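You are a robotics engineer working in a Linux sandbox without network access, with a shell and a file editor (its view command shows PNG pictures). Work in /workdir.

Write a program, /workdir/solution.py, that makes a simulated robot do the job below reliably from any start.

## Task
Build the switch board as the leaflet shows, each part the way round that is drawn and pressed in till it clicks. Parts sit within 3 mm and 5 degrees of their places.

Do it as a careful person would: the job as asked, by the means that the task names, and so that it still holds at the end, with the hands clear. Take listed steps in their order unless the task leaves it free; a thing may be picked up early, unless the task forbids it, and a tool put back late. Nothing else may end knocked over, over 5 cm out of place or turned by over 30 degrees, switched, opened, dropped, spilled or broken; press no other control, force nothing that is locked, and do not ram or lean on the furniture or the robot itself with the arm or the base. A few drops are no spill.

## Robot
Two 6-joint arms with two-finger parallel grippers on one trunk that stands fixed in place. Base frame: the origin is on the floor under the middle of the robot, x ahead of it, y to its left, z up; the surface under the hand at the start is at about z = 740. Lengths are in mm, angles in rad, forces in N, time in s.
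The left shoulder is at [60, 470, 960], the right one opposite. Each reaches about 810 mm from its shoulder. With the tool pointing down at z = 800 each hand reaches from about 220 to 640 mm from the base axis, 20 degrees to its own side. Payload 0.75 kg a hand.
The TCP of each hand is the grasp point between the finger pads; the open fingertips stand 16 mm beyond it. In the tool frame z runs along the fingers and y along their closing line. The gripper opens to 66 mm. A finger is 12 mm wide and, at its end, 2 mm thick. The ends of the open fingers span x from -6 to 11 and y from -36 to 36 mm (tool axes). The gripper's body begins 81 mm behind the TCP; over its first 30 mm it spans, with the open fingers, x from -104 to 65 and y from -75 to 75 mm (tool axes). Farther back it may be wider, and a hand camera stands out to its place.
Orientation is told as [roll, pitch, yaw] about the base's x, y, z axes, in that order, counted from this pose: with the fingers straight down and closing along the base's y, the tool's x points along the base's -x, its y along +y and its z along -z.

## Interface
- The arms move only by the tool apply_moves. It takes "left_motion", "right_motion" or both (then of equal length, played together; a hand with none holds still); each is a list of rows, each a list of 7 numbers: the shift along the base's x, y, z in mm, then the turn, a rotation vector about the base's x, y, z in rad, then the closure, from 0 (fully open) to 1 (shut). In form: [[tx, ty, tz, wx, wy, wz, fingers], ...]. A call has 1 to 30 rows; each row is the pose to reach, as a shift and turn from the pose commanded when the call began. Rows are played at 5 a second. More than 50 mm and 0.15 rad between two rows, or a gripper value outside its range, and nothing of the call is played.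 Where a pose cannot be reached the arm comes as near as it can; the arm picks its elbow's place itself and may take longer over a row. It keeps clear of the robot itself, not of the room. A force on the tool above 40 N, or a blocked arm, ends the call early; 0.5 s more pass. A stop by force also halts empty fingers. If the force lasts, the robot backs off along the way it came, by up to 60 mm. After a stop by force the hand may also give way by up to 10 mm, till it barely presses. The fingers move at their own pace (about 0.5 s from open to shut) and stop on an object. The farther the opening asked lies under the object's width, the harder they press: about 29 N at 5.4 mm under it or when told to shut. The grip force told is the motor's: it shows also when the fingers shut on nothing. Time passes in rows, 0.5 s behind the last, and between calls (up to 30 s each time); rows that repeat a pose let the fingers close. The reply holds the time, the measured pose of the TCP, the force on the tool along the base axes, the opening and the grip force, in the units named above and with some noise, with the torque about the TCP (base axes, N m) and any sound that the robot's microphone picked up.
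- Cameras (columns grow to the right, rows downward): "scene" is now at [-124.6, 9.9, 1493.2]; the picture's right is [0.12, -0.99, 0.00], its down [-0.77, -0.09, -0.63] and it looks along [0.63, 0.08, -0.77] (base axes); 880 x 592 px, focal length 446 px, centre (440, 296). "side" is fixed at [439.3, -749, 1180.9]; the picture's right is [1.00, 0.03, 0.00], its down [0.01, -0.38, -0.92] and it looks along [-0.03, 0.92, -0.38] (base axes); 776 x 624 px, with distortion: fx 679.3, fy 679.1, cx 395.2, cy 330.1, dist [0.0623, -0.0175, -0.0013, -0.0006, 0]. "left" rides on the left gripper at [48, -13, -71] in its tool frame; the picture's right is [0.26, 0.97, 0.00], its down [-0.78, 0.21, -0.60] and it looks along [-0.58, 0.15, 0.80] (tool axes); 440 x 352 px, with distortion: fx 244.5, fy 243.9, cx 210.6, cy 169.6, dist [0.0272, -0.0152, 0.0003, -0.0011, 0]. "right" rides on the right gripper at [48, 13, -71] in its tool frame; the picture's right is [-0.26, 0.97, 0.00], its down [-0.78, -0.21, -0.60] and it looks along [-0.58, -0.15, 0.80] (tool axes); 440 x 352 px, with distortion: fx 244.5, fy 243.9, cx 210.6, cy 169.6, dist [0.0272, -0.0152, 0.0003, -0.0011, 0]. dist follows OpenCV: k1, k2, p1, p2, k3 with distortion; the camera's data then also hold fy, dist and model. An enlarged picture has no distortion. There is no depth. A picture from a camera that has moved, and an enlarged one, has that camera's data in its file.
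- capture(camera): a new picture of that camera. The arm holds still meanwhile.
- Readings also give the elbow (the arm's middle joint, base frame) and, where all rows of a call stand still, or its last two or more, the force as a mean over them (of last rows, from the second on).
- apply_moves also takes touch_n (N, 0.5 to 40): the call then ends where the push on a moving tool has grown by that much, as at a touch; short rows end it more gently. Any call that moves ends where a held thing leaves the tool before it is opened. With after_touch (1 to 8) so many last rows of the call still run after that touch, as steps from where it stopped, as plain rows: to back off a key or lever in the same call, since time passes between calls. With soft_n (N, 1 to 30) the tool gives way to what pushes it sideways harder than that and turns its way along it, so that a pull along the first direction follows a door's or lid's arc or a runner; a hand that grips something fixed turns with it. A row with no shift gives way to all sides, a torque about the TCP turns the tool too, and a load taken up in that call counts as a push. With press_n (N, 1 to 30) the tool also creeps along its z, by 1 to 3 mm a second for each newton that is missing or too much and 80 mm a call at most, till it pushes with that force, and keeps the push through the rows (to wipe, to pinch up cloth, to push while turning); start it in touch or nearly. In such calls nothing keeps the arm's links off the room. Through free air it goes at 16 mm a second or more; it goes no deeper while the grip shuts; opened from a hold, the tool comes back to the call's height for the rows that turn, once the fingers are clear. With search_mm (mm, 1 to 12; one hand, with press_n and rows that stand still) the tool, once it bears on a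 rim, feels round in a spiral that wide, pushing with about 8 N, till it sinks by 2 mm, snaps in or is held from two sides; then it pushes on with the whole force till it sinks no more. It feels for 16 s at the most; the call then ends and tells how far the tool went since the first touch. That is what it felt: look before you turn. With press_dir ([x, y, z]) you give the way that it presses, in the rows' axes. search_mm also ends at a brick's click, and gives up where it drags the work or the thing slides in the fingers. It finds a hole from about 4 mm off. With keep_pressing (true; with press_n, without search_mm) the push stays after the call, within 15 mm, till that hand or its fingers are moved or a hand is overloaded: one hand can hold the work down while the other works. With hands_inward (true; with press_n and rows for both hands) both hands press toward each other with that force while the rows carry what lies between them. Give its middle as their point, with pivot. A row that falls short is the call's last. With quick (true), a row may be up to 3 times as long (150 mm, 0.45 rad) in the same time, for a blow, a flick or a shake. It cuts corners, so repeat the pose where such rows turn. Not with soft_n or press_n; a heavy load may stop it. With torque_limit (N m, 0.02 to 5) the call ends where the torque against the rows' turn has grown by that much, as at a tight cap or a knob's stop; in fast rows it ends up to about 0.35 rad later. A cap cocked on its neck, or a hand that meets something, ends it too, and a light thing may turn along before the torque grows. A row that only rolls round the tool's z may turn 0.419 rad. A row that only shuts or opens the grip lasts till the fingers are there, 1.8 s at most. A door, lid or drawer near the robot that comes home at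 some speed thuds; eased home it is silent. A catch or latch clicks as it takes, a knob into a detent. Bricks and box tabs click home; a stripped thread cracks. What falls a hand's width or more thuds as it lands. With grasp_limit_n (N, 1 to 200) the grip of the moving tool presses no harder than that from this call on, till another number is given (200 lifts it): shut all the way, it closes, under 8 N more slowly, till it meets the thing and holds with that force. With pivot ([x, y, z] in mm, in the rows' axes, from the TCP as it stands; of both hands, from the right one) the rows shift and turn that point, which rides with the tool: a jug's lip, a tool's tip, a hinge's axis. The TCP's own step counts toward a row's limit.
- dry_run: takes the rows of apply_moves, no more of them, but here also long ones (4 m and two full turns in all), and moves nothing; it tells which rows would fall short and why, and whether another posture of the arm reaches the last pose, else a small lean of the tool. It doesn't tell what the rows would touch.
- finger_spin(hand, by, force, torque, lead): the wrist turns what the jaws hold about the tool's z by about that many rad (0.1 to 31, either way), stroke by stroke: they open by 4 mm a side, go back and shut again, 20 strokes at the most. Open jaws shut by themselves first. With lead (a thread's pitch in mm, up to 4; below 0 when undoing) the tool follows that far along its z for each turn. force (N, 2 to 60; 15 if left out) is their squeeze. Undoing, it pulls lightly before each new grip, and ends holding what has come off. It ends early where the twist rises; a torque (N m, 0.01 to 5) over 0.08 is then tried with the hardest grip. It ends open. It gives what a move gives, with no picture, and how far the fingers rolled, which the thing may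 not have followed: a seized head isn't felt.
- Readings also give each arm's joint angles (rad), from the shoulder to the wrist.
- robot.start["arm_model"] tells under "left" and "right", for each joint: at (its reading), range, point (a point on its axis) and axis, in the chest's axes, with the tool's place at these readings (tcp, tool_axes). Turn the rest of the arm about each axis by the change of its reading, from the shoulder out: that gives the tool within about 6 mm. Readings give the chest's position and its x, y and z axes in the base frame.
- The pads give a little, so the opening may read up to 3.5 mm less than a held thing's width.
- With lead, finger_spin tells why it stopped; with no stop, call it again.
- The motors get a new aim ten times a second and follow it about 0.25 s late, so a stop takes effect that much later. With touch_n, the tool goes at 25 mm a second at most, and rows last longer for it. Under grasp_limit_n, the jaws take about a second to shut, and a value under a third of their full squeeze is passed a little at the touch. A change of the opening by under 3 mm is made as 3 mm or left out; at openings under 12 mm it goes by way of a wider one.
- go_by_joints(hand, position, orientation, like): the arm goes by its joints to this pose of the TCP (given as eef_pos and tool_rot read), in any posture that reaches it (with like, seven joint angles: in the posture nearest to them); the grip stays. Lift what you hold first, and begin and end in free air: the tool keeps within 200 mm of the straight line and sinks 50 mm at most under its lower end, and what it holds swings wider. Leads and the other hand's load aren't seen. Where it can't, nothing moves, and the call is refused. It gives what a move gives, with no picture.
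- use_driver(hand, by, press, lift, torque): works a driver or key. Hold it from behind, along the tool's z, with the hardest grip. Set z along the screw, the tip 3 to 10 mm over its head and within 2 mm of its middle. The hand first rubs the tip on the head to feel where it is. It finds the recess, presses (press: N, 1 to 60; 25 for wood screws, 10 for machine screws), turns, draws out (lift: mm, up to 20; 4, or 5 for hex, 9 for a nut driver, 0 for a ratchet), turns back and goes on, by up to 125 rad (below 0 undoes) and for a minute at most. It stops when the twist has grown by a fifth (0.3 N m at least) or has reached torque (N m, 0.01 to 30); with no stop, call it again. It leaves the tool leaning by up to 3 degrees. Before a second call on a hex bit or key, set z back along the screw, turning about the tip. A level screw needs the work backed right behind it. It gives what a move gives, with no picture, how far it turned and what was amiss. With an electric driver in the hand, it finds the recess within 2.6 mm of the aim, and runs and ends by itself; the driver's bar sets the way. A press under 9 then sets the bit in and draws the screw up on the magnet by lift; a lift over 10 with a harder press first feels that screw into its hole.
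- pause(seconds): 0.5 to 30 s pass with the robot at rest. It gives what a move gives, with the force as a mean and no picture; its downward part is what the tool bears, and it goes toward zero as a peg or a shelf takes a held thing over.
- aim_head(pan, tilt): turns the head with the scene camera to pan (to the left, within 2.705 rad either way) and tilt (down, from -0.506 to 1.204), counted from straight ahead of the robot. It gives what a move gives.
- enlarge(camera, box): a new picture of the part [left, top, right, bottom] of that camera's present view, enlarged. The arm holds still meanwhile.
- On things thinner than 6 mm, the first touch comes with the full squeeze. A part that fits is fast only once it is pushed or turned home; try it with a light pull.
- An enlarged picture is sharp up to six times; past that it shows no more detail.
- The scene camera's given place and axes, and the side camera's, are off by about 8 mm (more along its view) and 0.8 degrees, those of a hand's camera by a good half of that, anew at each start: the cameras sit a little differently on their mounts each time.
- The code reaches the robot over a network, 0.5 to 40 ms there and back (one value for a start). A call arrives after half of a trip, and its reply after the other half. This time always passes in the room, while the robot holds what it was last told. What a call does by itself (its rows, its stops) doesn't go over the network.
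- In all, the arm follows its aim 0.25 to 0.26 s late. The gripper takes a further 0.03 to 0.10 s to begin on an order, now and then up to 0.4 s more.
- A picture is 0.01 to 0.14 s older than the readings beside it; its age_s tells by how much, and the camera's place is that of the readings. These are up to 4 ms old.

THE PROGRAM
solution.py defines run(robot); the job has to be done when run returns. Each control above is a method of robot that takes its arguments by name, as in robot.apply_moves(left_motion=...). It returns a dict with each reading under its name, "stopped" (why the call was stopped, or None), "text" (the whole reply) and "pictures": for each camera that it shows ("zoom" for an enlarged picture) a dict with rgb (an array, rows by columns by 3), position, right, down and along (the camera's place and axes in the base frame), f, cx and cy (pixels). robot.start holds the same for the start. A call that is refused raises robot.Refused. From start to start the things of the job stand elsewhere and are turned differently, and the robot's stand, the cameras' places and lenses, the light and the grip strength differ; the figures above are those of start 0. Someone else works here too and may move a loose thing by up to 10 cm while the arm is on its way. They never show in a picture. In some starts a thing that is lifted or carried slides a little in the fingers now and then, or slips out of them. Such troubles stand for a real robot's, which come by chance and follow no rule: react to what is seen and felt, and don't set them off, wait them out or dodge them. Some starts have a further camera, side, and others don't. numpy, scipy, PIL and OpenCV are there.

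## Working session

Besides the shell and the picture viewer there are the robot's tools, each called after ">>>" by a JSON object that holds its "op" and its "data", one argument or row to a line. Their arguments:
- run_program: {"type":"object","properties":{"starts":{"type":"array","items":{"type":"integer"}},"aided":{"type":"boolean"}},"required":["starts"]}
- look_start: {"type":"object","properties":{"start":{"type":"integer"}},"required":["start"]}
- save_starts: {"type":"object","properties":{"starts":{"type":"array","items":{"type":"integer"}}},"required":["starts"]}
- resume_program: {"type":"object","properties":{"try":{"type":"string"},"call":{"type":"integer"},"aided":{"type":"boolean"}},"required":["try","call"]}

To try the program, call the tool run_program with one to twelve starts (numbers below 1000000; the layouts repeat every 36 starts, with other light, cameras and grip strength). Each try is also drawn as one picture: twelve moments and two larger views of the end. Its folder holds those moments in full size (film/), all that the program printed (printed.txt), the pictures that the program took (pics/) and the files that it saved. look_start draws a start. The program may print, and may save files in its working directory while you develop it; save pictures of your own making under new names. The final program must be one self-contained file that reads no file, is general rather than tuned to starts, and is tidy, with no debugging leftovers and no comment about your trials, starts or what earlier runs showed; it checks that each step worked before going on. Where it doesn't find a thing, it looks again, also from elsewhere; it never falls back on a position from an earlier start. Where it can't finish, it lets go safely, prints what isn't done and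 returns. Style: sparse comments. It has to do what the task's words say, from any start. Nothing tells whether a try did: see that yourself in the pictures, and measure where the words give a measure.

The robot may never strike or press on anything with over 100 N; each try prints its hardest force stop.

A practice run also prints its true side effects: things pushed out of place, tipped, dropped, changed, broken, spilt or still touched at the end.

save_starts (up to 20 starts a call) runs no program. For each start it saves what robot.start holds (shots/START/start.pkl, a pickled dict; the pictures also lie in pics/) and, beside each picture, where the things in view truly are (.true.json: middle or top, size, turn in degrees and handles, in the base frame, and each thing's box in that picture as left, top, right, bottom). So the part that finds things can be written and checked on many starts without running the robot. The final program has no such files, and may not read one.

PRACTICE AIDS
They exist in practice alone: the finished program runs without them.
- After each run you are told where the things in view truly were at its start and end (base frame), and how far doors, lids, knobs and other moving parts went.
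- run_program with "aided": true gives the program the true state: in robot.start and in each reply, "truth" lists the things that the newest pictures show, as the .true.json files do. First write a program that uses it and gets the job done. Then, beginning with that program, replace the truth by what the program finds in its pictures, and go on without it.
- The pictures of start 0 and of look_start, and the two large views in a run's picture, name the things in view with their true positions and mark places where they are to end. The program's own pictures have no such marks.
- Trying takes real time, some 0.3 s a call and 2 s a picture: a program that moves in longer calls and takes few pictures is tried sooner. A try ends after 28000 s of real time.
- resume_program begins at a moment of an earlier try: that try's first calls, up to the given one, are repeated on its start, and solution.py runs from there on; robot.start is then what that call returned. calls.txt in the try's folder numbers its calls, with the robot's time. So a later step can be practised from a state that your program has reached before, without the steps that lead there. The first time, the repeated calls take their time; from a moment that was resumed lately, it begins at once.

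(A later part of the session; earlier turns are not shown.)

```bash
cd /workdir && cat src/geom.py src/track.py src/parts.py
```

```text
import collections
import copy
import functools
import itertools

import cv2
import numpy as np
from scipy.optimize import linear_sum_assignment
from scipy.spatial import ConvexHull
from scipy.spatial.transform import Rotation

BENCH_Z = 740.0
BATTEN_Z = BENCH_Z + 14
X, Y, Z = np.eye(3)


# ---------------------------------------------------------------- poses

def pose(shift=(0, 0, 0), turn=(0, 0, 0)):
    T = np.eye(4)
    T[:3, :3] = cv2.Rodrigues(np.array(turn, float))[0]
    T[:3, 3] = shift
    return T


def flat(x, y, z, yaw=0.0):
    return pose((x, y, z), (0, 0, yaw))


def raised(T, height):
    return pose(height * Z) @ T


def inv(T):
    out = np.eye(4)
    out[:3, :3] = T[:3, :3].T
    out[:3, 3] = -T[:3, :3].T @ T[:3, 3]
    return out


def apply(T, points):
    return np.asarray(points, float) @ T[:3, :3].T + T[:3, 3]


def rotvec(T):
    return Rotation.from_matrix(T[:3, :3]).as_rotvec()


def twist(T):
    return np.r_[T[:3, 3], rotvec(T)]


def yaw_of(T):
    return np.arctan2(T[1, 0] - T[0, 1], T[0, 0] + T[1, 1])


def tilt_of(T):
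    return np.arccos(np.clip(T[2, 2], -1, 1))


def wrap(angle, period=2 * np.pi):
    return (angle + period / 2) % period - period / 2


def norm(v):
    return np.linalg.norm(v, axis=-1)


def unit(v):
    return v / np.maximum(norm(v), 1e-9)[..., None]
from geom import *


# ---------------------------------------------------------------- shapes

PAINT = {
    'bench': (105, 135, 115), 'white': (240, 245, 233), 'black': (40, 44, 42), 'slate': (68, 72, 72),
    'grey': (168, 178, 176), 'steel': (135, 142, 145), 'knob': (100, 108, 112), 'beige': (235, 222, 168),
    'blue': (48, 80, 160), 'green': (48, 135, 64), 'brass': (160, 135, 50), 'red': (215, 80, 78),
    'orange': (225, 150, 62), 'wood': (122, 80, 54), 'pine': (132, 98, 60), 'mark': (62, 64, 63),
}
PAINTS = list(PAINT)
COLOURS = np.array(list(PAINT.values()), float)
Solid = collections.namedtuple('Solid', 'paint corners rounding', defaults=[0.0])


def block(paint, length, width, z0, z1, x=0.0, y=0.0, rounding=0.0):
    corners = itertools.product((x - length / 2, x + length / 2), (y - width / 2, y + width / 2), (z0, z1))
    return Solid(paint, np.array(list(corners)), rounding)


def disc(paint, diameter, z0, z1, x=0.0, y=0.0, sides=12, top=None):
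    a = np.arange(sides) * 2 * np.pi / sides
    outward = np.c_[np.cos(a), np.sin(a)] / (1 + np.cos(np.pi / sides))
    rings = [np.c_[(x, y) + d * outward, np.full(sides, z)] for d, z in ((diameter, z0), (top or diameter, z1))]
    return Solid(paint, np.vstack(rings))


class Shape:
    """A rigid thing made of painted convex solids."""

    def __init__(self, *solids):
        planes, paints, first, edges = [], [], [], []
        for paint, corners, rounding in solids:
            hull = ConvexHull(corners)
            faces, face_of = np.unique(hull.equations.round(5) + 0.0, axis=0, return_inverse=True)
            first.append(len(planes))
            planes += list(faces)
            paints += [PAINTS.index(paint)] * len(faces)
            for i, k in itertools.product(range(len(face_of)), range(3)):
                sides = face_of[[i, hull.neighbors[i, k]]]
                if sides[0] < sides[1]:
                    edges.append([*corners[np.delete(hull.simplices[i], k)], *(rounding * faces[sides, :3])])
        self.planes, self.paints, self.first = np.array(planes), np.array(paints), np.array(first)
        self.edges = np.array(edges)
        self.solids = [solid.corners for solid in solids]
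        self.corners = np.vstack(self.solids)
        self.low, self.high = self.corners.min(0), self.corners.max(0)
        self.middle, self.radius = (self.low + self.high) / 2, norm(self.high - self.low) / 2

    def tracing(self, *solids):
        """The same shape, to be fitted by the edges of these solids alone."""
        shape = copy.copy(self)
        shape.edges = Shape(*solids).edges
        return shape

    def edge_points(self, eye, pixel, spacing):
        """Points along the crisp edges, their directions, and the shift to where each edge shows if it is rounded."""
        step = pixel * spacing
        counts = np.diff(np.r_[0, np.cumsum(norm(self.edges[:, 1] - self.edges[:, 0])) / step].round()).astype(int)
        which = np.repeat(np.arange(len(counts)), counts)
        share = (np.arange(len(which)) - (np.cumsum(counts) - counts)[which] + 0.5) / counts[which]
        a, b, m, n = self.edges[which].transpose(1, 0, 2)
        points = a + share[:, None] * (b - a)
        facing_m, facing_n = (((eye - points) * normal).sum(1, keepdims=True) for normal in (m, n))
        bulge = np.where(facing_m * facing_n < 0, m * abs(facing_n) + n * abs(facing_m), m + n)
        crisp = (np.minimum(facing_m, facing_n)[:, 0] < 0) | (norm(m) < 2.5 * pixel)
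        return np.array([points, unit(b - a), norm(m)[:, None] * unit(bulge) - m - n])[:, crisp]

    def cast(self, origin, rays):
        """Distance to the first face that each ray meets, and that face."""
        slope = rays @ self.planes[:, :3].T + 1e-12
        t = -(self.planes[:, :3] @ origin + self.planes[:, 3]) / slope
        entering = np.where(slope < 0, t, -1e9)
        enter = np.maximum.reduceat(entering, self.first, axis=1)
        leave = np.minimum.reduceat(np.where(slope > 0, t, 1e9), self.first, axis=1)
        depth = np.where((enter < leave) & (enter > 0), enter, 1e9).min(1)
        return depth, np.abs(entering - depth[:, None]).argmin(1)

    def distance(self, points):
        """Lower bound of the distance from the surface, negative inside."""
        d = points @ self.planes[:, :3].T + self.planes[:, 3]
        return np.maximum.reduceat(d, self.first, axis=1).min(1)


def cast(things, origin, rays):
    """Depth, paint, face normal and owner of what each ray meets among (shape, pose) pairs."""
    depth = (BENCH_Z - origin[2]) / np.minimum(rays[:, 2], -1e-3)
    depth, paint, owner = depth + 30, np.zeros(len(rays), int), np.full(len(rays), -1)
    normal = np.tile(Z, (len(rays), 1))
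    for k, (shape, T) in enumerate(things):
        centre = apply(T, shape.middle) - origin
        near = np.flatnonzero(centre @ centre - np.maximum(rays @ centre, 0) ** 2 < shape.radius ** 2)
        if len(near):
            d, face = shape.cast(apply(inv(T), origin), rays[near] @ T[:3, :3])
            hit = d < depth[near]
            near, face = near[hit], face[hit]
            depth[near], paint[near], owner[near] = d[hit], shape.paints[face], k
            normal[near] = shape.planes[face, :3] @ T[:3, :3].T
    return depth, paint, normal, owner


def shaded(paint, normal):
    return COLOURS[paint] * (0.64 + 0.36 * np.maximum(normal[:, 2:], 0))


# ---------------------------------------------------------------- fitting shapes to pictures

class View:
    """A picture without distortion, and the pose of its camera."""

    def __init__(self, picture, blur=0.7):
        self.rgb = cv2.GaussianBlur(picture['rgb'].astype(np.float32), (0, 0), blur)
        self.f = picture['f']
        self.centre = np.array([picture['cx'], picture['cy']]) - 0.5
        self.size = np.array(self.rgb.shape[1::-1])
        self.told = np.eye(4)
        axes = np.c_[picture['right'], picture['down'], picture['along']]
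        self.told[:3] = np.c_[Rotation.from_matrix(axes).as_matrix(), picture['position']]
        self.T = self.told
        self.hidden = np.zeros(self.rgb.shape[:2], np.uint8)

    def project(self, points):
        p = apply(inv(self.T), points)
        return self.centre + self.f * p[..., :2] / np.maximum(p[..., 2:], 1.0)

    def rays(self, pixels):
        return unit(np.c_[(pixels - self.centre) / self.f, np.ones(len(pixels))]) @ self.T[:3, :3].T

    def sample(self, pixels, image=None):
        grid = pixels.astype(np.float32).reshape(len(pixels), -1, 2)
        image = self.rgb if image is None else image
        out = cv2.remap(image, grid, None, cv2.INTER_LINEAR, borderMode=cv2.BORDER_REPLICATE)
        return out.reshape(pixels.shape[:-1] + image.shape[2:])

    def shows(self, pixels, border=3):
        inside = ((pixels > border) & (pixels < self.size - 1 - border)).all(-1)
        column, row = np.moveaxis(np.clip(pixels.round().astype(int), 0, self.size - 1), -1, 0)
        return inside & (self.hidden[row, column] == 0)


class Outline:
    """The edges of some things that a view should show, with the change of colour across each."""

    def __init__(self, view, things, others=(), spacing=4.0):
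        self.view = view
        origin = view.T[:3, 3]
        parts = []
        for shape, T in things:
            eye = apply(inv(T), origin)
            p, d, shift = shape.edge_points(eye, norm(shape.middle - eye) / view.f, spacing)
            parts.append([apply(T, p), d @ T[:3, :3].T, apply(T, p + shift)])
        sharp, along, points = np.concatenate(parts, axis=1)
        keep = view.shows(view.project(sharp)) & (norm(np.cross(along, unit(sharp - origin))) > 0.3)
        scene = list(things) + list(others)
        keep[keep] = cast(scene, origin, unit(sharp[keep] - origin))[0] > norm(sharp[keep] - origin) - 0.3
        sharp, along, points = sharp[keep], along[keep], points[keep]
        pixels = view.project(sharp)
        across = unit(view.project(sharp + 0.1 * along) - pixels)[:, ::-1] * (1, -1)
        (depth0, paint0, normal0, _), (depth1, paint1, normal1, _) = (
            cast(scene, origin, view.rays(pixels + side * across)) for side in (-1.5, 1.5))
        step = shaded(paint1, normal1) - shaded(paint0, normal0)
        keep = (paint0 != paint1) | (norm(normal1 - normal0) > 0.6) | (np.abs(depth1 - depth0) > 25)
        self.points, self.across, self.step = points[keep], across[keep], step[keep]
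        self.pixels = view.project(self.points)

    def strength(self, slope):
        """How well colour slopes, given per edge point, agree with the expected change."""
        expected = np.einsum('nkc,nc->nk', slope, unit(self.step).astype(np.float32))
        doubt = np.clip(1.2 - norm(self.step) / 90, 0.0, 0.8)[:, None]
        return np.maximum(expected, doubt * norm(slope))

    def best_shifts(self, reach, count):
        """The shifts in the picture, up to reach pixels, at which the edges match best."""
        stride = max(1.0, reach / 14)
        image = cv2.GaussianBlur(self.view.rgb, (0, 0), 0.6 * stride)
        line = np.arange(-np.ceil(reach / stride), np.ceil(reach / stride) + 1) * stride
        shifts = np.stack(np.meshgrid(line, line), -1).reshape(-1, 2)
        at, half = self.pixels[:, None] + shifts, stride * self.across[:, None]
        s = self.strength(self.view.sample(at + half, image) - self.view.sample(at - half, image))
        score = (s / (s + 30)).mean(0) * (1 - 0.15 * (norm(shifts) / reach) ** 2)
        grid = score.reshape(len(line), -1)
        peaks = np.flatnonzero(grid >= cv2.dilate(grid, np.ones((3, 3))))
        return shifts[peaks[np.argsort(-score[peaks])[:count]]]

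    def find(self, reach):
        """Offsets and weights of the three best edges across each point."""
        line = np.arange(-np.ceil(reach) - 2, np.ceil(reach) + 3)
        at = self.pixels[:, None] + line[:, None] * self.across[:, None]
        side = self.across[:, None, ::-1] * (1, -1)
        profile = sum(self.view.sample(at + k * side) for k in (-1, 0, 1)) / 3
        s = self.strength(profile[:, 2:] - profile[:, :-2])
        before, middle, after = s[:, :-2], s[:, 1:-1], s[:, 2:]
        peak = (middle > before) & (middle >= after) & (middle > 4)
        offset = line[2:-2] + 0.5 * (after - before) / np.maximum(2 * middle - before - after, 1e-3) * peak
        weight = peak * middle ** 2 / (middle ** 2 + (9 + 0.12 * norm(self.step)[:, None]) ** 2)
        best = np.argsort(-weight, axis=1)[:, :3]
        return np.take_along_axis(offset, best, 1), np.take_along_axis(weight, best, 1)


def placed(T, things):
    return [(shape, T @ local) for shape, local in things]


class Fit:
    """Pose of a rigid group of things that best matches the edges in the views.

    sigma says how far (mm, rad) the pose may lie from the prior, along the prior's own axes."""

    def __init__(self, views, things, prior, sigma, others=(), start=None, reaches=(6, 3, 2), spacing=4.0):
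        self.T = prior if start is None else start
        self.score, self.count = 0.0, 0
        stiffness = np.diag(1 / np.square(sigma))
        self.cov = np.linalg.inv(stiffness)
        for reach in reaches:
            outlines = [Outline(view, placed(self.T, things), others, spacing) for view in views]
            found = [(o, apply(inv(self.T), o.points), *o.find(reach)) for o in outlines if len(o.points) > 5]
            if not found:
                self.score, self.count = 0.0, 0
                return
            for width in np.geomspace(reach * 0.7, max(0.6, reach * 0.2), 5):
                J, miss, weight = (np.concatenate(x) for x in zip(*(self.terms(*f, width) for f in found)))
                H = (J.T * weight) @ J / width ** 2 + stiffness
                step = np.linalg.solve(H, (J.T * weight) @ miss / width ** 2 - stiffness @ twist(inv(prior) @ self.T))
                self.T = self.T @ pose(step[:3], step[3:])
            self.score, self.count, self.cov = weight.mean(), len(weight), np.linalg.inv(H)

    def terms(self, outline, local, offsets, weights, width):
        view = outline.view
        C = inv(view.T) @ self.T
        p = apply(C, local)
        pixels = view.centre + view.f * p[:, :2] / p[:, 2:]
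        miss = offsets - ((pixels - outline.pixels) * outline.across).sum(1)[:, None]
        weights = weights * np.exp(-0.5 * (miss / width) ** 2)
        slope = np.c_[outline.across, -(outline.across * p[:, :2]).sum(1) / p[:, 2]] * view.f / p[:, 2:] @ C[:3, :3]
        mean = (miss * weights).sum(1) / (weights.sum(1) + 1e-9)
        return np.c_[slope, np.cross(local, slope)], mean, weights.max(1)


def search(view, things, prior, sigma, reach, others=(), count=4):
    """The best fit in one view when the things may show up to reach pixels from where they are expected."""
    outline = Outline(view, placed(prior, things), others, spacing=6)
    starts = [prior]
    if len(outline.points) > 10:
        depth = np.median(apply(inv(view.T), outline.points)[:, 2])
        starts = [pose(view.T[:3, :2] @ shift * depth / view.f) @ prior for shift in outline.best_shifts(reach, count)]
    reaches = (12, 7, 4, 2) if reach > 20 else (6, 3, 2)
    return max((Fit([view], things, prior, sigma, others, start, reaches) for start in starts), key=lambda f: f.score)


def refined(view, shape, T, pivot, doubts, others):
    """Pose and score of a thing under the least doubt about the pivot's pose that no greater one clearly beats."""
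    best, local = None, inv(pivot) @ T
    for sigma, reach in doubts:
        fit = search(view, [(shape, local)], pivot, sigma, reach * view.f / norm((pivot - view.T)[:3, 3]), others, 3)
        if not best or fit.score * min(1, fit.count / (best.count + 1)) > best.score + 0.11:
            best = fit
    return best.T @ local, best.score


def mask(view, things, margin=4):
    """Leaves the part of a view that these things cover out of all fits."""
    u, v = np.meshgrid(np.arange(0, view.size[0], 4) + 1.5, np.arange(0, view.size[1], 4) + 1.5)
    covered = cast(things, view.T[:3, 3], view.rays(np.c_[u.ravel(), v.ravel()]))[3].reshape(u.shape) >= 0
    covered = cv2.resize(covered.astype(np.uint8), None, fx=4, fy=4, interpolation=cv2.INTER_NEAREST)
    view.hidden = cv2.dilate(covered, np.ones((2 * margin + 1,) * 2))[:view.size[1], :view.size[0]]
from track import *


# ---------------------------------------------------------------- the kit
# Axes of every part as it sits in the board: x to the back, y to the left, z up.

def ring(paint, length, width, hole_length, hole_width, z0, z1, x=0.0, y=0.0):
    ends = [block(paint, (length - hole_length) / 2, width, z0, z1, x + s * (length + hole_length) / 4, y)
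            for s in (-1, 1)]
    sides = [block(paint, length, (width - hole_width) / 2, z0, z1, x, y + s * (width + hole_width) / 4)
             for s in (-1, 1)]
    return ends + sides


def body(width):
    return block('black', 39.2, width, 1, 17.7)


def module(paint, slots=1):
    return [block(paint, 44.45, PITCH * slots - 0.7, 17.45, 28.45, rounding=0.75), body(PITCH * slots - 4.3)]


def rocker(paint):
    profile = ((0, 27), (0, 29.4), (19.95, 32), (20.55, 27))
    return module(paint) + [Solid(paint, np.array([(s * x, y, z) for x, z in profile for y in (-9, 9)])) for s in (-1, 1)]


def link(paint):
    screws = [disc('grey', 5, 21, 22.8, 0, 8.5 * k) for k in range(-2, 3)]
    return [block(paint, 14, 50, -0.2, 14.9, rounding=1.2), block('brass', 8.8, 43.8, 14.9, 21, rounding=0.3)] + screws


def regulator():
    dots = [disc('mark', 2.4, 27, 28.6, 18.5 * np.cos(a), 18.5 * np.sin(a), sides=6) for a in np.arange(8) * np.pi / 4]
    return module('white', 2) + dots + [disc('grey', 6, 28, 34.5), disc('grey', 6, 34.5, 38.5, top=2.6)]


def grid_frame():
    solids = ring('steel', 166, 204, 129.8, 176.2, -4, 0)
    solids += [block('steel', 50.2, 204, -4, 0), block('grey', 11.4, 119.5, 0, 11.7)]
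    for x, ribs in ((ROW, (2, 1, -1, -2, -3)), (-ROW, (3, 2, 1, -1, -2, -3))):
        solids += [block('steel', 41, 3.8, -4, 0, x, k * PITCH) for k in ribs]
    return solids


def back_box():
    solids = ring('wood', 166, 204, 152.3, 190.3, 9.6, 51.7) + [block('wood', 166, 204, 5, 9.6), block('pine', 194, 232, 0, 5)]
    for paint, y in (('blue', 45), ('green', -45)):
        solids += ring(paint, 21.3, 57.4, 15, 51, 9.6, 16.4, 0, y)
    for sx, sy in itertools.product((-1, 1), repeat=2):
        solids += [block('pine', 44, 13, 5, 21, sx * 74.5, sy * 109), block('pine', 13, 44, 5, 21, sx * 90, sy * 93.5)]
    return solids


ROW, PITCH = 45.0, 22.5
PIN_HOLES = [disc('mark', 8.5, 27, 28.6, 11.1)] + [disc('mark', 6.2, 27, 28.6, -8.9, y) for y in (-9.5, 9.5)]
SHAPES = {
    'box': Shape(*back_box()),
    'frame': Shape(*grid_frame()),
    'cover': Shape(*ring('beige', 174, 212, 136.1, 181.4, -7, 0), *ring('beige', 43.9, 190, 13.9, 121.7, -7, 0)),
    'neutral link': Shape(*link('blue')),
    'earth link': Shape(*link('green')),
    'outlet': Shape(*module('white', 2), *PIN_HOLES),
    'regulator': Shape(*regulator()),
    'switch': Shape(*rocker('white')),
    'bell push': Shape(*rocker('beige'), disc('blue', 12, 28, 31.5)),
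    'neon': Shape(*module('white'), block('red', 27.9, 13.8, 27, 29.9, rounding=0.4)),
    'aerial outlet': Shape(*module('grey'), disc('brass', 9.55, 28, 32.9), disc('mark', 6, 32, 33.7)),
    'fuse base': Shape(*ring('slate', 44.45, 21.8, 26.4, 10.4, 17.45, 28.5), body(18.2)),
    'fuse carrier': Shape(block('orange', 32, 14, 7.35, 19.3, rounding=1.5), block('grey', 25.9, 9.8, 0.7, 8)),
    'knob': Shape(disc('knob', 29.35, 0, 13.7, sides=24, top=28.6), disc('mark', 7, -0.1, 1)),
}
TELLTALES = {
    'outlet': SHAPES['outlet'].tracing(*PIN_HOLES),
    'regulator': SHAPES['regulator'].tracing(body(40.7)),
    'frame': SHAPES['frame'].tracing(block('steel', 41, 3.8, -4, 0, -ROW, -3 * PITCH)),
}
FAMILIES = [{'outlet', 'regulator'}, {'switch', 'neon', 'aerial outlet', 'bell push'}]


class Thing:
    def __init__(self, kind, T):
        self.kind, self.shape, self.T = kind, SHAPES[kind], T
        self.large, self.quality = self.shape.radius > 60, 0.0

    @property
    def middle(self):
        return apply(self.T, self.shape.middle)

    @property
    def upright(self):
        """Whether it stands on the bench the way up that it sits in the board."""
        return tilt_of(self.T) < 0.1 and self.T[2, 3] < (BATTEN_Z + 10 if self.large else BENCH_Z + 3)

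    def distance(self, point):
        return self.shape.distance(apply(inv(self.T), [point]))[0]


def solids_of(things, but=()):
    return [(thing.shape, thing.T) for thing in things if thing not in but]


def look_alikes(kind):
    """Turns of a part that only small details tell apart."""
    quarters = {'outlet': (0, 1, 2, 3), 'regulator': (0, 1), 'frame': (0, 2)}.get(kind, (0,))
    return [flat(0, 0, 0, k * np.pi / 2) for k in quarters]


def telltale_score(view, kind, T, others):
    """How well the details show that tell a part's way round."""
    marks = [(TELLTALES[kind], np.eye(4))]
    return Fit([view], marks, T, np.repeat([0.02, 0.0002], 3), others, reaches=(3,), spacing=2).score


def symmetries(kind):
    count = {'outlet': 1, 'frame': 1, 'knob': 24}.get(kind, 2)
    return [flat(0, 0, 0, k * 2 * np.pi / count) for k in range(count)]


class Step:
    """A place in the board. Entry and release are the heights over it at which the part engages and is let go."""

    def __init__(self, stage, kind, x, y, z, entry, release):
        self.stage, self.kind, self.place, self.entry, self.release = stage, kind, flat(x, y, z), entry, release
        self.thing, self.tries, self.failed_grips, self.presses = None, 0, (), ()


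FRAME_Z = 55.7


def slot(stage, kind, row, column):
    return Step(stage, kind, row * ROW, column * PITCH, FRAME_Z - 17.4, 17.4, 12)


BACK, FRONT = 1, -1
STEPS = [
    Step(2, 'neutral link', 0, 45, 9.6, 6.8, 2), Step(2, 'earth link', 0, -45, 9.6, 6.8, 2),
    Step(3, 'frame', 0, 0, FRAME_Z, 7, 2),
    slot(4, 'outlet', BACK, 0), slot(4, 'outlet', BACK, 3), slot(4, 'regulator', FRONT, 0),
    slot(5, 'switch', BACK, 1.5), slot(5, 'switch', BACK, -1.5), slot(5, 'switch', FRONT, 2.5),
    slot(5, 'switch', FRONT, 3.5), slot(5, 'switch', FRONT, -1.5), slot(5, 'switch', FRONT, -3.5),
    slot(6, 'fuse base', BACK, -2.5), slot(6, 'neon', BACK, -3.5),
    slot(6, 'aerial outlet', FRONT, -2.5), slot(6, 'bell push', FRONT, 1.5),
    Step(7, 'fuse carrier', ROW, -2.5 * PITCH, FRAME_Z + 3.7, 7.3, 3), Step(7, 'knob', -ROW, 0, FRAME_Z + 11.2, 8, 3),
    Step(8, 'cover', 0, 0, FRAME_Z + 7, 11.7, 12),
]


# ---------------------------------------------------------------- the gripper

TIP, CAMERA = np.array([3.4, 0.0, 16.2]), np.array([48.0, 0.0, -71.0])


def finger(side, length, opening=0.0):
    return Solid('black', np.array([TIP + (x, side * (opening / 2 + y), -d) for d in (0, length)
                                    for x in (5.05 + 0.199 * d, -5.05 - 0.35 * d) for y in (0.098 * d, 1.42 + 0.454 * d)]))


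FINGERS = {side: Shape(finger(side, 70)) for side in (-1, 1)}


def fingers(tool, opening):
    return [(shape, tool @ pose(side * opening / 2 * Y)) for side, shape in FINGERS.items()]


def finger_points(opening):
    depths = np.r_[0:24:3, 24:70:7]
    return np.array([TIP + (x, side * (opening / 2 + y), -d) for side in (-1, 1) for d in depths
                     for x in (5.05 + 0.199 * d, 0, -5.05 - 0.35 * d) for y in (0.098 * d, 1.42 + 0.454 * d)])


def lattice(low, high):
    return np.array(list(itertools.product(*(np.linspace(a, b, int((b - a) / 17) + 2) for a, b in zip(low, high)))))


HAND_POINTS = np.vstack([lattice(low, high) for low, high in (
    ((-27, -75, -100), (15, 75, -83)), ((30, -21, -80), (54, 21, -66)), ((50, -21, -92), (65, 21, -79)),
    ((-105, -26, -110), (-60, 26, -94)), ((-117, -26, -130), (-102, 26, -114)), ((-30, -33, -230), (30, 33, -180)))])


def hand(tip, heading, tilt):
    """Tool pose with the fingertips at a point, pointing down but for a tilt toward the heading."""
    return flat(*tip, heading) @ pose(turn=(np.pi - tilt) * Y) @ pose(-TIP)
```

```bash
cd /workdir && cat src/kin.py src/arm.py
```

```text
from parts import *


# ---------------------------------------------------------------- arm kinematics

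SIDES = {'left': -1, 'right': 1}
UPPER_ARM, FOREARM, HAND = np.array([59.55, 0, 300]), 300.0, 199.8
Q_LOW = np.array([-3.05, -1.81, 0.26, -3.05, -1.83, -3.05])
Q_HIGH = np.array([3.05, 1.2217, 3.10, 3.05, 2.19, 3.05])


def shoulder(side):
    return np.array([60.0, -470.0 * SIDES[side], 960.0])


def chain(side, q):
    """Tool pose, and a point and the axis of each joint."""
    s = SIDES[side]
    T, points, axes = np.eye(4), [], []
    for offset, axis, angle in zip((shoulder(side), 0 * Z, UPPER_ARM, FOREARM * Z, 0 * Z, 0 * Z),
                                   (s * Z, Y, Y, s * Z, Y, s * Z), q):
        T = T @ pose(offset, axis * angle)
        points.append(T[:3, 3])
        axes.append(T[:3, :3] @ axis)
    return T @ pose(HAND * Z), np.array(points), np.array(axes)


def forward(side, q):
    return chain(side, q)[0]


def jacobian(side, q, point=(0, 0, 0)):
    T, points, axes = chain(side, q)
    return np.c_[np.cross(axes, apply(T, point) - points), axes].T


def inverse(side, T, lift_limit):
    """Joint angles for tool poses, and the spare reach of the wrist in mm."""
    s = SIDES[side]
    x, y, high = np.moveaxis(T[..., :3, 3] - HAND * T[..., :3, 2] - shoulder(side), -1, 0)
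    heading, out = np.arctan2(y, x), np.hypot(x, y)
    upper, bend = norm(UPPER_ARM), np.arctan2(UPPER_ARM[0], UPPER_ARM[2])
    elbow_out, elbow_high = upper * np.sin(lift_limit + bend), upper * np.cos(lift_limit + bend)
    limit = np.where(high > 2 * elbow_high, np.sqrt(np.maximum((upper + FOREARM) ** 2 - high ** 2, 1)),
                     elbow_out + np.sqrt(np.maximum(FOREARM ** 2 - (high - elbow_high) ** 2, 1)))
    spare, out = limit - out, np.minimum(out, limit - 0.5)
    span = np.clip(np.hypot(out, high), 10, upper + FOREARM - 0.01)
    lift = np.arctan2(out, high) - np.arccos((upper ** 2 + span ** 2 - FOREARM ** 2) / (2 * upper * span)) - bend
    elbow = np.arccos((span ** 2 - upper ** 2 - FOREARM ** 2) / (2 * upper * FOREARM)) + bend
    h, pitch = heading[..., None], (lift + elbow)[..., None]
    outward = np.cos(h) * T[..., 0, :3] + np.sin(h) * T[..., 1, :3]
    a = np.cos(pitch) * outward - np.sin(pitch) * T[..., 2, :3]
    b = np.cos(h) * T[..., 1, :3] - np.sin(h) * T[..., 0, :3]
    c = np.sin(pitch) * outward + np.cos(pitch) * T[..., 2, :3]
    return np.stack([s * heading, lift, elbow, s * np.arctan2(b[..., 2], a[..., 2]),
                     np.arccos(np.clip(c[..., 2], -1, 1)), s * np.arctan2(c[..., 1], -c[..., 0])], -1), spare
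from kin import *


# ---------------------------------------------------------------- one arm

DOWN = pose(turn=np.pi * Y)
JOINT_STIFFNESS = np.array([43, 265, 227, 78, 37, 10.4]) * 1000.0
JOINT_SAG = np.array([23.3, 6.07, 2.58, 12.5, 26.2, 96]) / 1e6
JOINT_SLACK = np.array([2.5, 11, 5, 2.2, 4, 2.5]) / 1000
HAND_WEIGHT, ELBOW_WEIGHT = 5.8, 3.3
SHIFTS = np.mgrid[-5:5.1:0.25, -5:5.1:0.25, -9:1.1:0.25].reshape(3, -1).T
LEANS = sorted(np.mgrid[-17:18, -7:8, :1].reshape(3, -1).T / 70, key=lambda turn: norm(turn * (1, 1.5, 0)))
LEANS = np.array([pose(turn=turn) for turn in LEANS])
FIRST_DOUBT = np.diag(np.repeat([0.035, 0.035, 12, 0.015, 1, 0.008], 3) ** 2)


class Setback(Exception):
    """A step did not work out and has to be tried afresh."""


class Listener:
    """Passes calls on to the robot, and counts the parts that were heard to click in and not to pop out again."""

    def __init__(self, robot):
        self.robot, self.start, self.clicks = robot, robot.start, 0

    def call(self, control, **arguments):
        try:
            reply = getattr(self.robot, control)(**arguments)
        except self.robot.Refused as refusal:
            raise Setback(f'{control} was refused: {refusal}')
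        for line in reply['text'].splitlines():
            if line.startswith('heard'):
                self.clicks += line.count('snap') - line.count('pop')
                print('   ', line)  # DEV
        CLOCK[0] = reply.get('time_s', CLOCK[0])  # DEV
        return reply


def gap(goal, T, point=(0, 0, 0)):
    """Shift of a point and turn, both along the base axes, that take T to goal."""
    return np.r_[apply(goal, point) - apply(T, point), rotvec(goal @ inv(T))]


def between(A, B, share):
    T = pose(turn=share * rotvec(B @ inv(A))) @ A
    T[:3, 3] = A[:3, 3] + share * (B - A)[:3, 3]
    return T


class Arm:
    """Moves one arm in true poses: learns its calibration errors and takes up the slack in its joints."""

    def __init__(self, robot, side):
        self.robot, self.side = robot, side
        self.errors, self.doubt, self.parked = np.zeros(18), FIRST_DOUBT, False
        self.read(robot.start)
        self.anchor()
        self.closure = 1 - min(self.opening, 66) / 66
        self.camera = View(robot.start['pictures'][side])
        self.told_mount = inv(forward(side, self.q)) @ self.camera.told
        self.mount, self.mount_score = self.told_mount, 0.3

    def read(self, reply):
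        self.q = np.delete(reply[self.side + '_joint angles'], 2)
        T = pose(reply[self.side + '_eef_pos'], Rotation.from_euler('xyz', reply[self.side + '_tool_rot']).as_rotvec())
        self.sharpen(T @ DOWN)
        self.opening = reply[self.side + '_opening']
        self.force = np.array(reply[self.side + '_contact_force'])

    def sharpen(self, T):
        """Refines the rounded joint readings with a reading of the tool's pose."""
        scale = np.repeat([0.15, 0.0007], 3)
        A = np.vstack([jacobian(self.side, self.q) / scale[:, None], np.eye(6) / 0.0015])
        miss = np.r_[gap(T, forward(self.side, self.q)) / scale, np.zeros(6)]
        self.q = self.q + np.linalg.lstsq(A, miss, rcond=None)[0]

    def tool_at(self, q):
        e = self.errors
        foot = pose(shoulder(self.side))
        return foot @ pose(e[6:9], e[9:12]) @ inv(foot) @ forward(self.side, q + e[:6]) @ pose(e[12:15], e[15:])

    def solve(self, T):
        """Joint readings for true tool poses, and the spare reach."""
        e = self.errors
        foot = pose(shoulder(self.side))
        local = foot @ inv(pose(e[6:9], e[9:12])) @ inv(foot) @ T @ inv(pose(e[12:15], e[15:]))
        q, spare = inverse(self.side, local, Q_HIGH[1] + e[1])
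        return q - e[:6], spare

    def solve_near(self, T, like):
        q = self.solve(T)[0] + self.errors[:6]
        postures = [posture - self.errors[:6] for posture in (q, np.r_[q[:3], q[3] + np.pi, -q[4], q[5] + np.pi])]
        return like + min((wrap(posture - like) for posture in postures), key=lambda change: np.abs(change).sum())

    @property
    def tool(self):
        return self.tool_at(self.q)

    def sensitivity(self):
        T, base = self.tool, np.eye(6)
        base[:3, 3:] = np.cross(np.eye(3), T[:3, 3] - shoulder(self.side)).T
        return np.c_[jacobian(self.side, self.q + self.errors[:6]), base, np.kron(np.eye(2), T[:3, :3])]

    def learn(self, true_tool, cov):
        """Updates the joint, base and tool errors from one measured pose of the tool."""
        prior = self.errors
        for _ in range(3):
            H = self.sensitivity()
            gain = self.doubt @ H.T @ np.linalg.inv(H @ self.doubt @ H.T + cov + np.diag(np.repeat([0.6, 0.003], 3) ** 2))
            self.errors = prior + gain @ (gap(true_tool, self.tool) + H @ (self.errors - prior))
        self.doubt = self.doubt - gain @ H @ self.doubt + 2e-4 * FIRST_DOUBT

    def give(self, q):
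        """How far the joints sag under the arm's weight, and how far friction keeps them behind their aim."""
        torque = -HAND_WEIGHT * jacobian(self.side, q, -145 * Z)[2]
        torque[1] += ELBOW_WEIGHT * (UPPER_ARM[0] * np.cos(q[1]) + UPPER_ARM[2] * np.sin(q[1]))
        slack = JOINT_SLACK.copy()
        slack[1] += 1e-6 * abs(torque[1])
        return torque * JOINT_SAG, slack

    def anchor(self):
        self.aim, self.way = self.q - self.give(self.q)[0], np.zeros(6)

    def follow(self, path, opening=None, force=(0, 0, 0), free=True, **options):
        """Plays a list of joint targets, each led by sag and slack and by the spring of the given force."""
        if opening is not None:
            self.closure = float(np.clip(1 - opening / 66, 0, 1))
        aims, before = [], self.q
        for q in path:
            moving = np.abs(q - before) > 0.001
            self.way, before = np.where(moving, np.sign(q - before), self.way), np.where(moving, q, before)
            sag, slack = self.give(q)
            spring = np.array(force, float) @ jacobian(self.side, q, TIP)[:3] / JOINT_STIFFNESS
            aims.append(np.clip(q - sag + self.way * slack + spring, Q_LOW, Q_HIGH))
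        rows = []
        for a, b in zip([self.aim] + aims, aims):
            for count in itertools.count(int(np.abs(b - a).max() / 0.25) + 1):
                line = np.linspace(a, b, count + 1)
                poses = [forward(self.side, q) for q in line]
                steps = np.array([gap(B, A) for A, B in zip(poses, poses[1:])])
                if norm(steps[:, :3]).max() < 45 and norm(steps[:, 3:]).max() < 0.145:
                    break
            rows += list(line[1:])
        last = norm(steps[-1, :3]) + 200 * norm(steps[-1, 3:])
        rows += rows[-1:] * (4 if last > 12 else 2 if last > 2 else 1)
        start = self.q
        for k in range(0, len(rows), 30):
            origin = forward(self.side, self.aim)
            self.aim = rows[k:k + 30][-1]
            self.play([gap(forward(self.side, q), origin) for q in rows[k:k + 30]], **options)
        LOG.append(dict(side=self.side, goal=path[-1], aim=self.aim, way=self.way, q=self.q, start=start, free=free, tool=self.tool, force=self.force, push=force, tag=TAG[0]))  # DEV
        if free:
            self.correct_aim(start)

    def correct_aim(self, start):
        """Corrects the reckoned aim of the motors by where the joints came to rest in free air."""
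        sag, slack = self.give(self.q)
        lead = self.aim + sag - self.q
        moved = (self.q - start) * self.way > 0.002
        self.aim = self.aim + 0.6 * (np.where(moved, np.sign(self.way) * slack, np.clip(lead, -slack, slack)) - lead)

    def play(self, rows, **options):
        motion = [[*map(float, row), self.closure] for row in rows]
        reply = self.robot.call('apply_moves', **{self.side + '_motion': motion}, **options)
        self.read(reply)
        if reply['stopped'] or 'out of reach' in reply['text']:
            self.anchor()
            print(reply['text'][:300], self.q, TAG[0])  # DEV
            raise Setback(reply['stopped'] or 'a pose was out of reach')

    def line(self, start, goal, step=30.0):
        """Joint targets on the straight way from the given joint angles to a tool pose."""
        A = self.tool_at(start)
        miss = gap(goal, A)
        count = int(max(norm(miss[:3]) / step, norm(miss[3:]) / 0.12)) + 1
        path = [start]
        for k in range(count):
            path.append(self.solve_near(between(A, goal, (k + 1) / count), path[-1]))
        return path[1:]

    def move(self, goal, step=30.0, **options):
        self.follow(self.line(self.q, goal, step), **options)

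    def lift(self, height, step=8.0):
        self.move(raised(self.tool, height), step)

    def within_reach(self, goal, pivot):
        """Leans a tool pose about a point by as little as brings it within reach."""
        leaning = pose(pivot) @ LEANS @ pose(-pivot) @ goal
        reached = self.solve(leaning)[1] > 2.5
        if not reached.any():
            raise Setback('the place is out of reach with this grip')
        return leaning[reached.argmax()]

    def shift(self, point, wanted, free):
        """Moves a point of the tool by a few mm. Turns are too coarse for that, and so is turning the shoulder back."""
        start, (sag, slack) = self.q, self.give(self.q)
        per_mm = np.linalg.pinv(jacobian(self.side, self.aim))[:, :3]
        lead = self.aim + sag - start + SHIFTS @ per_mm.T
        miss = wanted - (lead - np.clip(lead, -slack, slack)) @ jacobian(self.side, start + self.errors[:6], point)[:3].T
        best = np.argmin(miss ** 2 @ (1, 1, 0.5) + SHIFTS ** 2 @ (0.02, 0.02, 0) - 1000 * np.minimum(lead[:, 1], 0))
        self.aim, self.way = self.aim + per_mm @ SHIFTS[best], np.clip(lead[best] / slack, -1, 1)
        before = apply(self.tool, point)  # DEV
        self.play([np.r_[SHIFTS[best], 0, 0, 0]] * 2)
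        LOG.append(dict(side=self.side, shift=SHIFTS[best], wanted=wanted, expected=wanted - miss[best], got=apply(self.tool, point) - before, lead=lead[best].copy(), aim=self.aim, q=self.q, start=start, free=free, tool=self.tool, force=self.force, tag=TAG[0]))  # DEV
        if free:
            self.correct_aim(start)

    def sink(self, point, goal, rim):
        """Lowers a point of the tool to a place step by step, and tells whether it got there.

        From the height of the rim on, it expects a touch and gives way to the sides."""
        stalls, at = 0, apply(self.tool, point)
        while stalls < 2 and at[2] > goal[2] + 0.6:
            wanted = (goal - at) * (at[2] > rim - 1)
            wanted[2] = -min(np.clip((at[2] - rim) / 2.5, 1.8, 4), at[2] - goal[2] + 0.3)
            self.shift(point, wanted, at[2] + wanted[2] > rim + 2)
            before, at = at, apply(self.tool, point)
            stalls = stalls + 1 if before[2] - at[2] < 0.4 else 0
            if TAG[0] == 'insert': print('   sink', (at - (*goal[:2], rim)).round(1))  # DEV
        return at[2] < goal[2] + 1.2

    def push(self, over, force):
        """Bears down with a force on the vertical through a pose, leading against the wrist's pull toward the shoulder."""
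        outward = unit((over[:3, 3] - shoulder(self.side)) * (1, 1, 0))
        target = pose(0.17 * max(force - 4, 0) * outward) @ raised(over, gap(self.tool, over, TIP)[2] - 0.7)
        self.follow([self.solve_near(target, self.q)], force=-force * Z, free=False)

    def grip(self, opening, **options):
        self.closure = float(np.clip(1 - opening / 66, 0, 1))
        self.play(np.zeros((2, 6)), **options)

    def look(self, things=(), margin=5):
        """A picture of the hand camera's whole view, or enlarged on some things."""
        size = self.camera.size
        half = middle = size / 2
        if things:
            self.camera.T = self.tool @ self.mount
            points = np.vstack([apply(T, lattice(shape.low - margin, shape.high + margin)) for shape, T in things])
            pixels = np.clip(self.camera.project(points), 0, size)
            half = max((np.ptp(pixels, axis=0) / size).max(), 0.2) * size / 2
            middle = np.clip((pixels.min(0) + pixels.max(0)) / 2, half, size - half)
        box = np.r_[middle - half, middle + half].tolist()
        view = View(self.robot.call('enlarge', camera=self.side, box=box)['pictures']['zoom'])
        view.rgb *= np.clip(200 / np.percentile(view.rgb[::4, ::4], 98), 1, 1.7)
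        self.sharpen(view.told @ inv(self.told_mount))
        view.T = self.tool @ self.mount
        mask(view, fingers(self.tool, self.opening), 2)
        LOG.append(dict(side=self.side, pic=1, T=view.T, tool=self.tool, q=self.q, opening=self.opening, tag=TAG[0], time=CLOCK[0]))  # DEV
        return view

    def calibrate_camera(self):
        """Finds the true mount of the hand camera from the outline of the open fingers."""
        view = self.look()
        view.hidden[:] = 0
        whole, ends = ([finger(side, length, self.opening) for side in (-1, 1)] for length in (70, 36))
        tool, shape = flat(0, 0, 1000) @ DOWN, Shape(*whole).tracing(*ends)
        view.T = tool @ self.told_mount
        fit = max((search(view, [(shape, np.eye(4))], pose(depth * view.T[:3, 2]) @ tool, np.repeat([8, 0.006], 3), 55)
                   for depth in (-16, -8, 0, 8, 16)), key=lambda f: f.score)
        print('camera', self.side, round(fit.score, 2))  # DEV
        if fit.score > self.mount_score:
            self.mount, self.mount_score = inv(fit.T) @ view.T, fit.score

    def locate(self, things, held=()):
        """Takes a picture, and learns from the known things in it where the hand truly is."""
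        view = self.look()
        mask(view, fingers(self.tool, self.opening) + list(held))
        H, pivot = self.sensitivity(), pose(self.tool[:3, 3])
        for doubt, least in ((self.doubt, 0.3), (self.doubt + 0.1 * FIRST_DOUBT, 0.45)):
            spread = H @ doubt @ H.T + np.diag(np.repeat([1.5, 0.007], 3) ** 2)
            sigma = 1.5 * np.sqrt(np.diag(spread))
            reach = np.clip(2.5 * norm(sigma[:3]), 10, 80)
            fit = search(view, placed(inv(pivot), things), pivot, sigma, reach, count=2 + int(reach / 10))
            seen = pivot @ inv(fit.T) @ self.tool
            miss = gap(seen, self.tool)
            print('locate', self.side, round(fit.score, 2), fit.count, round(reach), miss[:3].round(1), np.degrees(miss[3:]).round(1))  # DEV
            if fit.score > least and fit.count > 60 and miss @ np.linalg.solve(spread + 4 * fit.cov, miss) < 30:
                self.doubt = doubt
                self.learn(seen, 4 * fit.cov)
                break
        view.T = self.tool @ self.mount
        mask(view, fingers(self.tool, self.opening), 2)
        LOG[-1]['after'] = self.tool  # DEV
        return view


LOG, TAG, CLOCK = [], [None], [0]  # DEV
def dump(): import pickle; pickle.dump(LOG, open('log.pkl', 'wb'))  # DEV
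```

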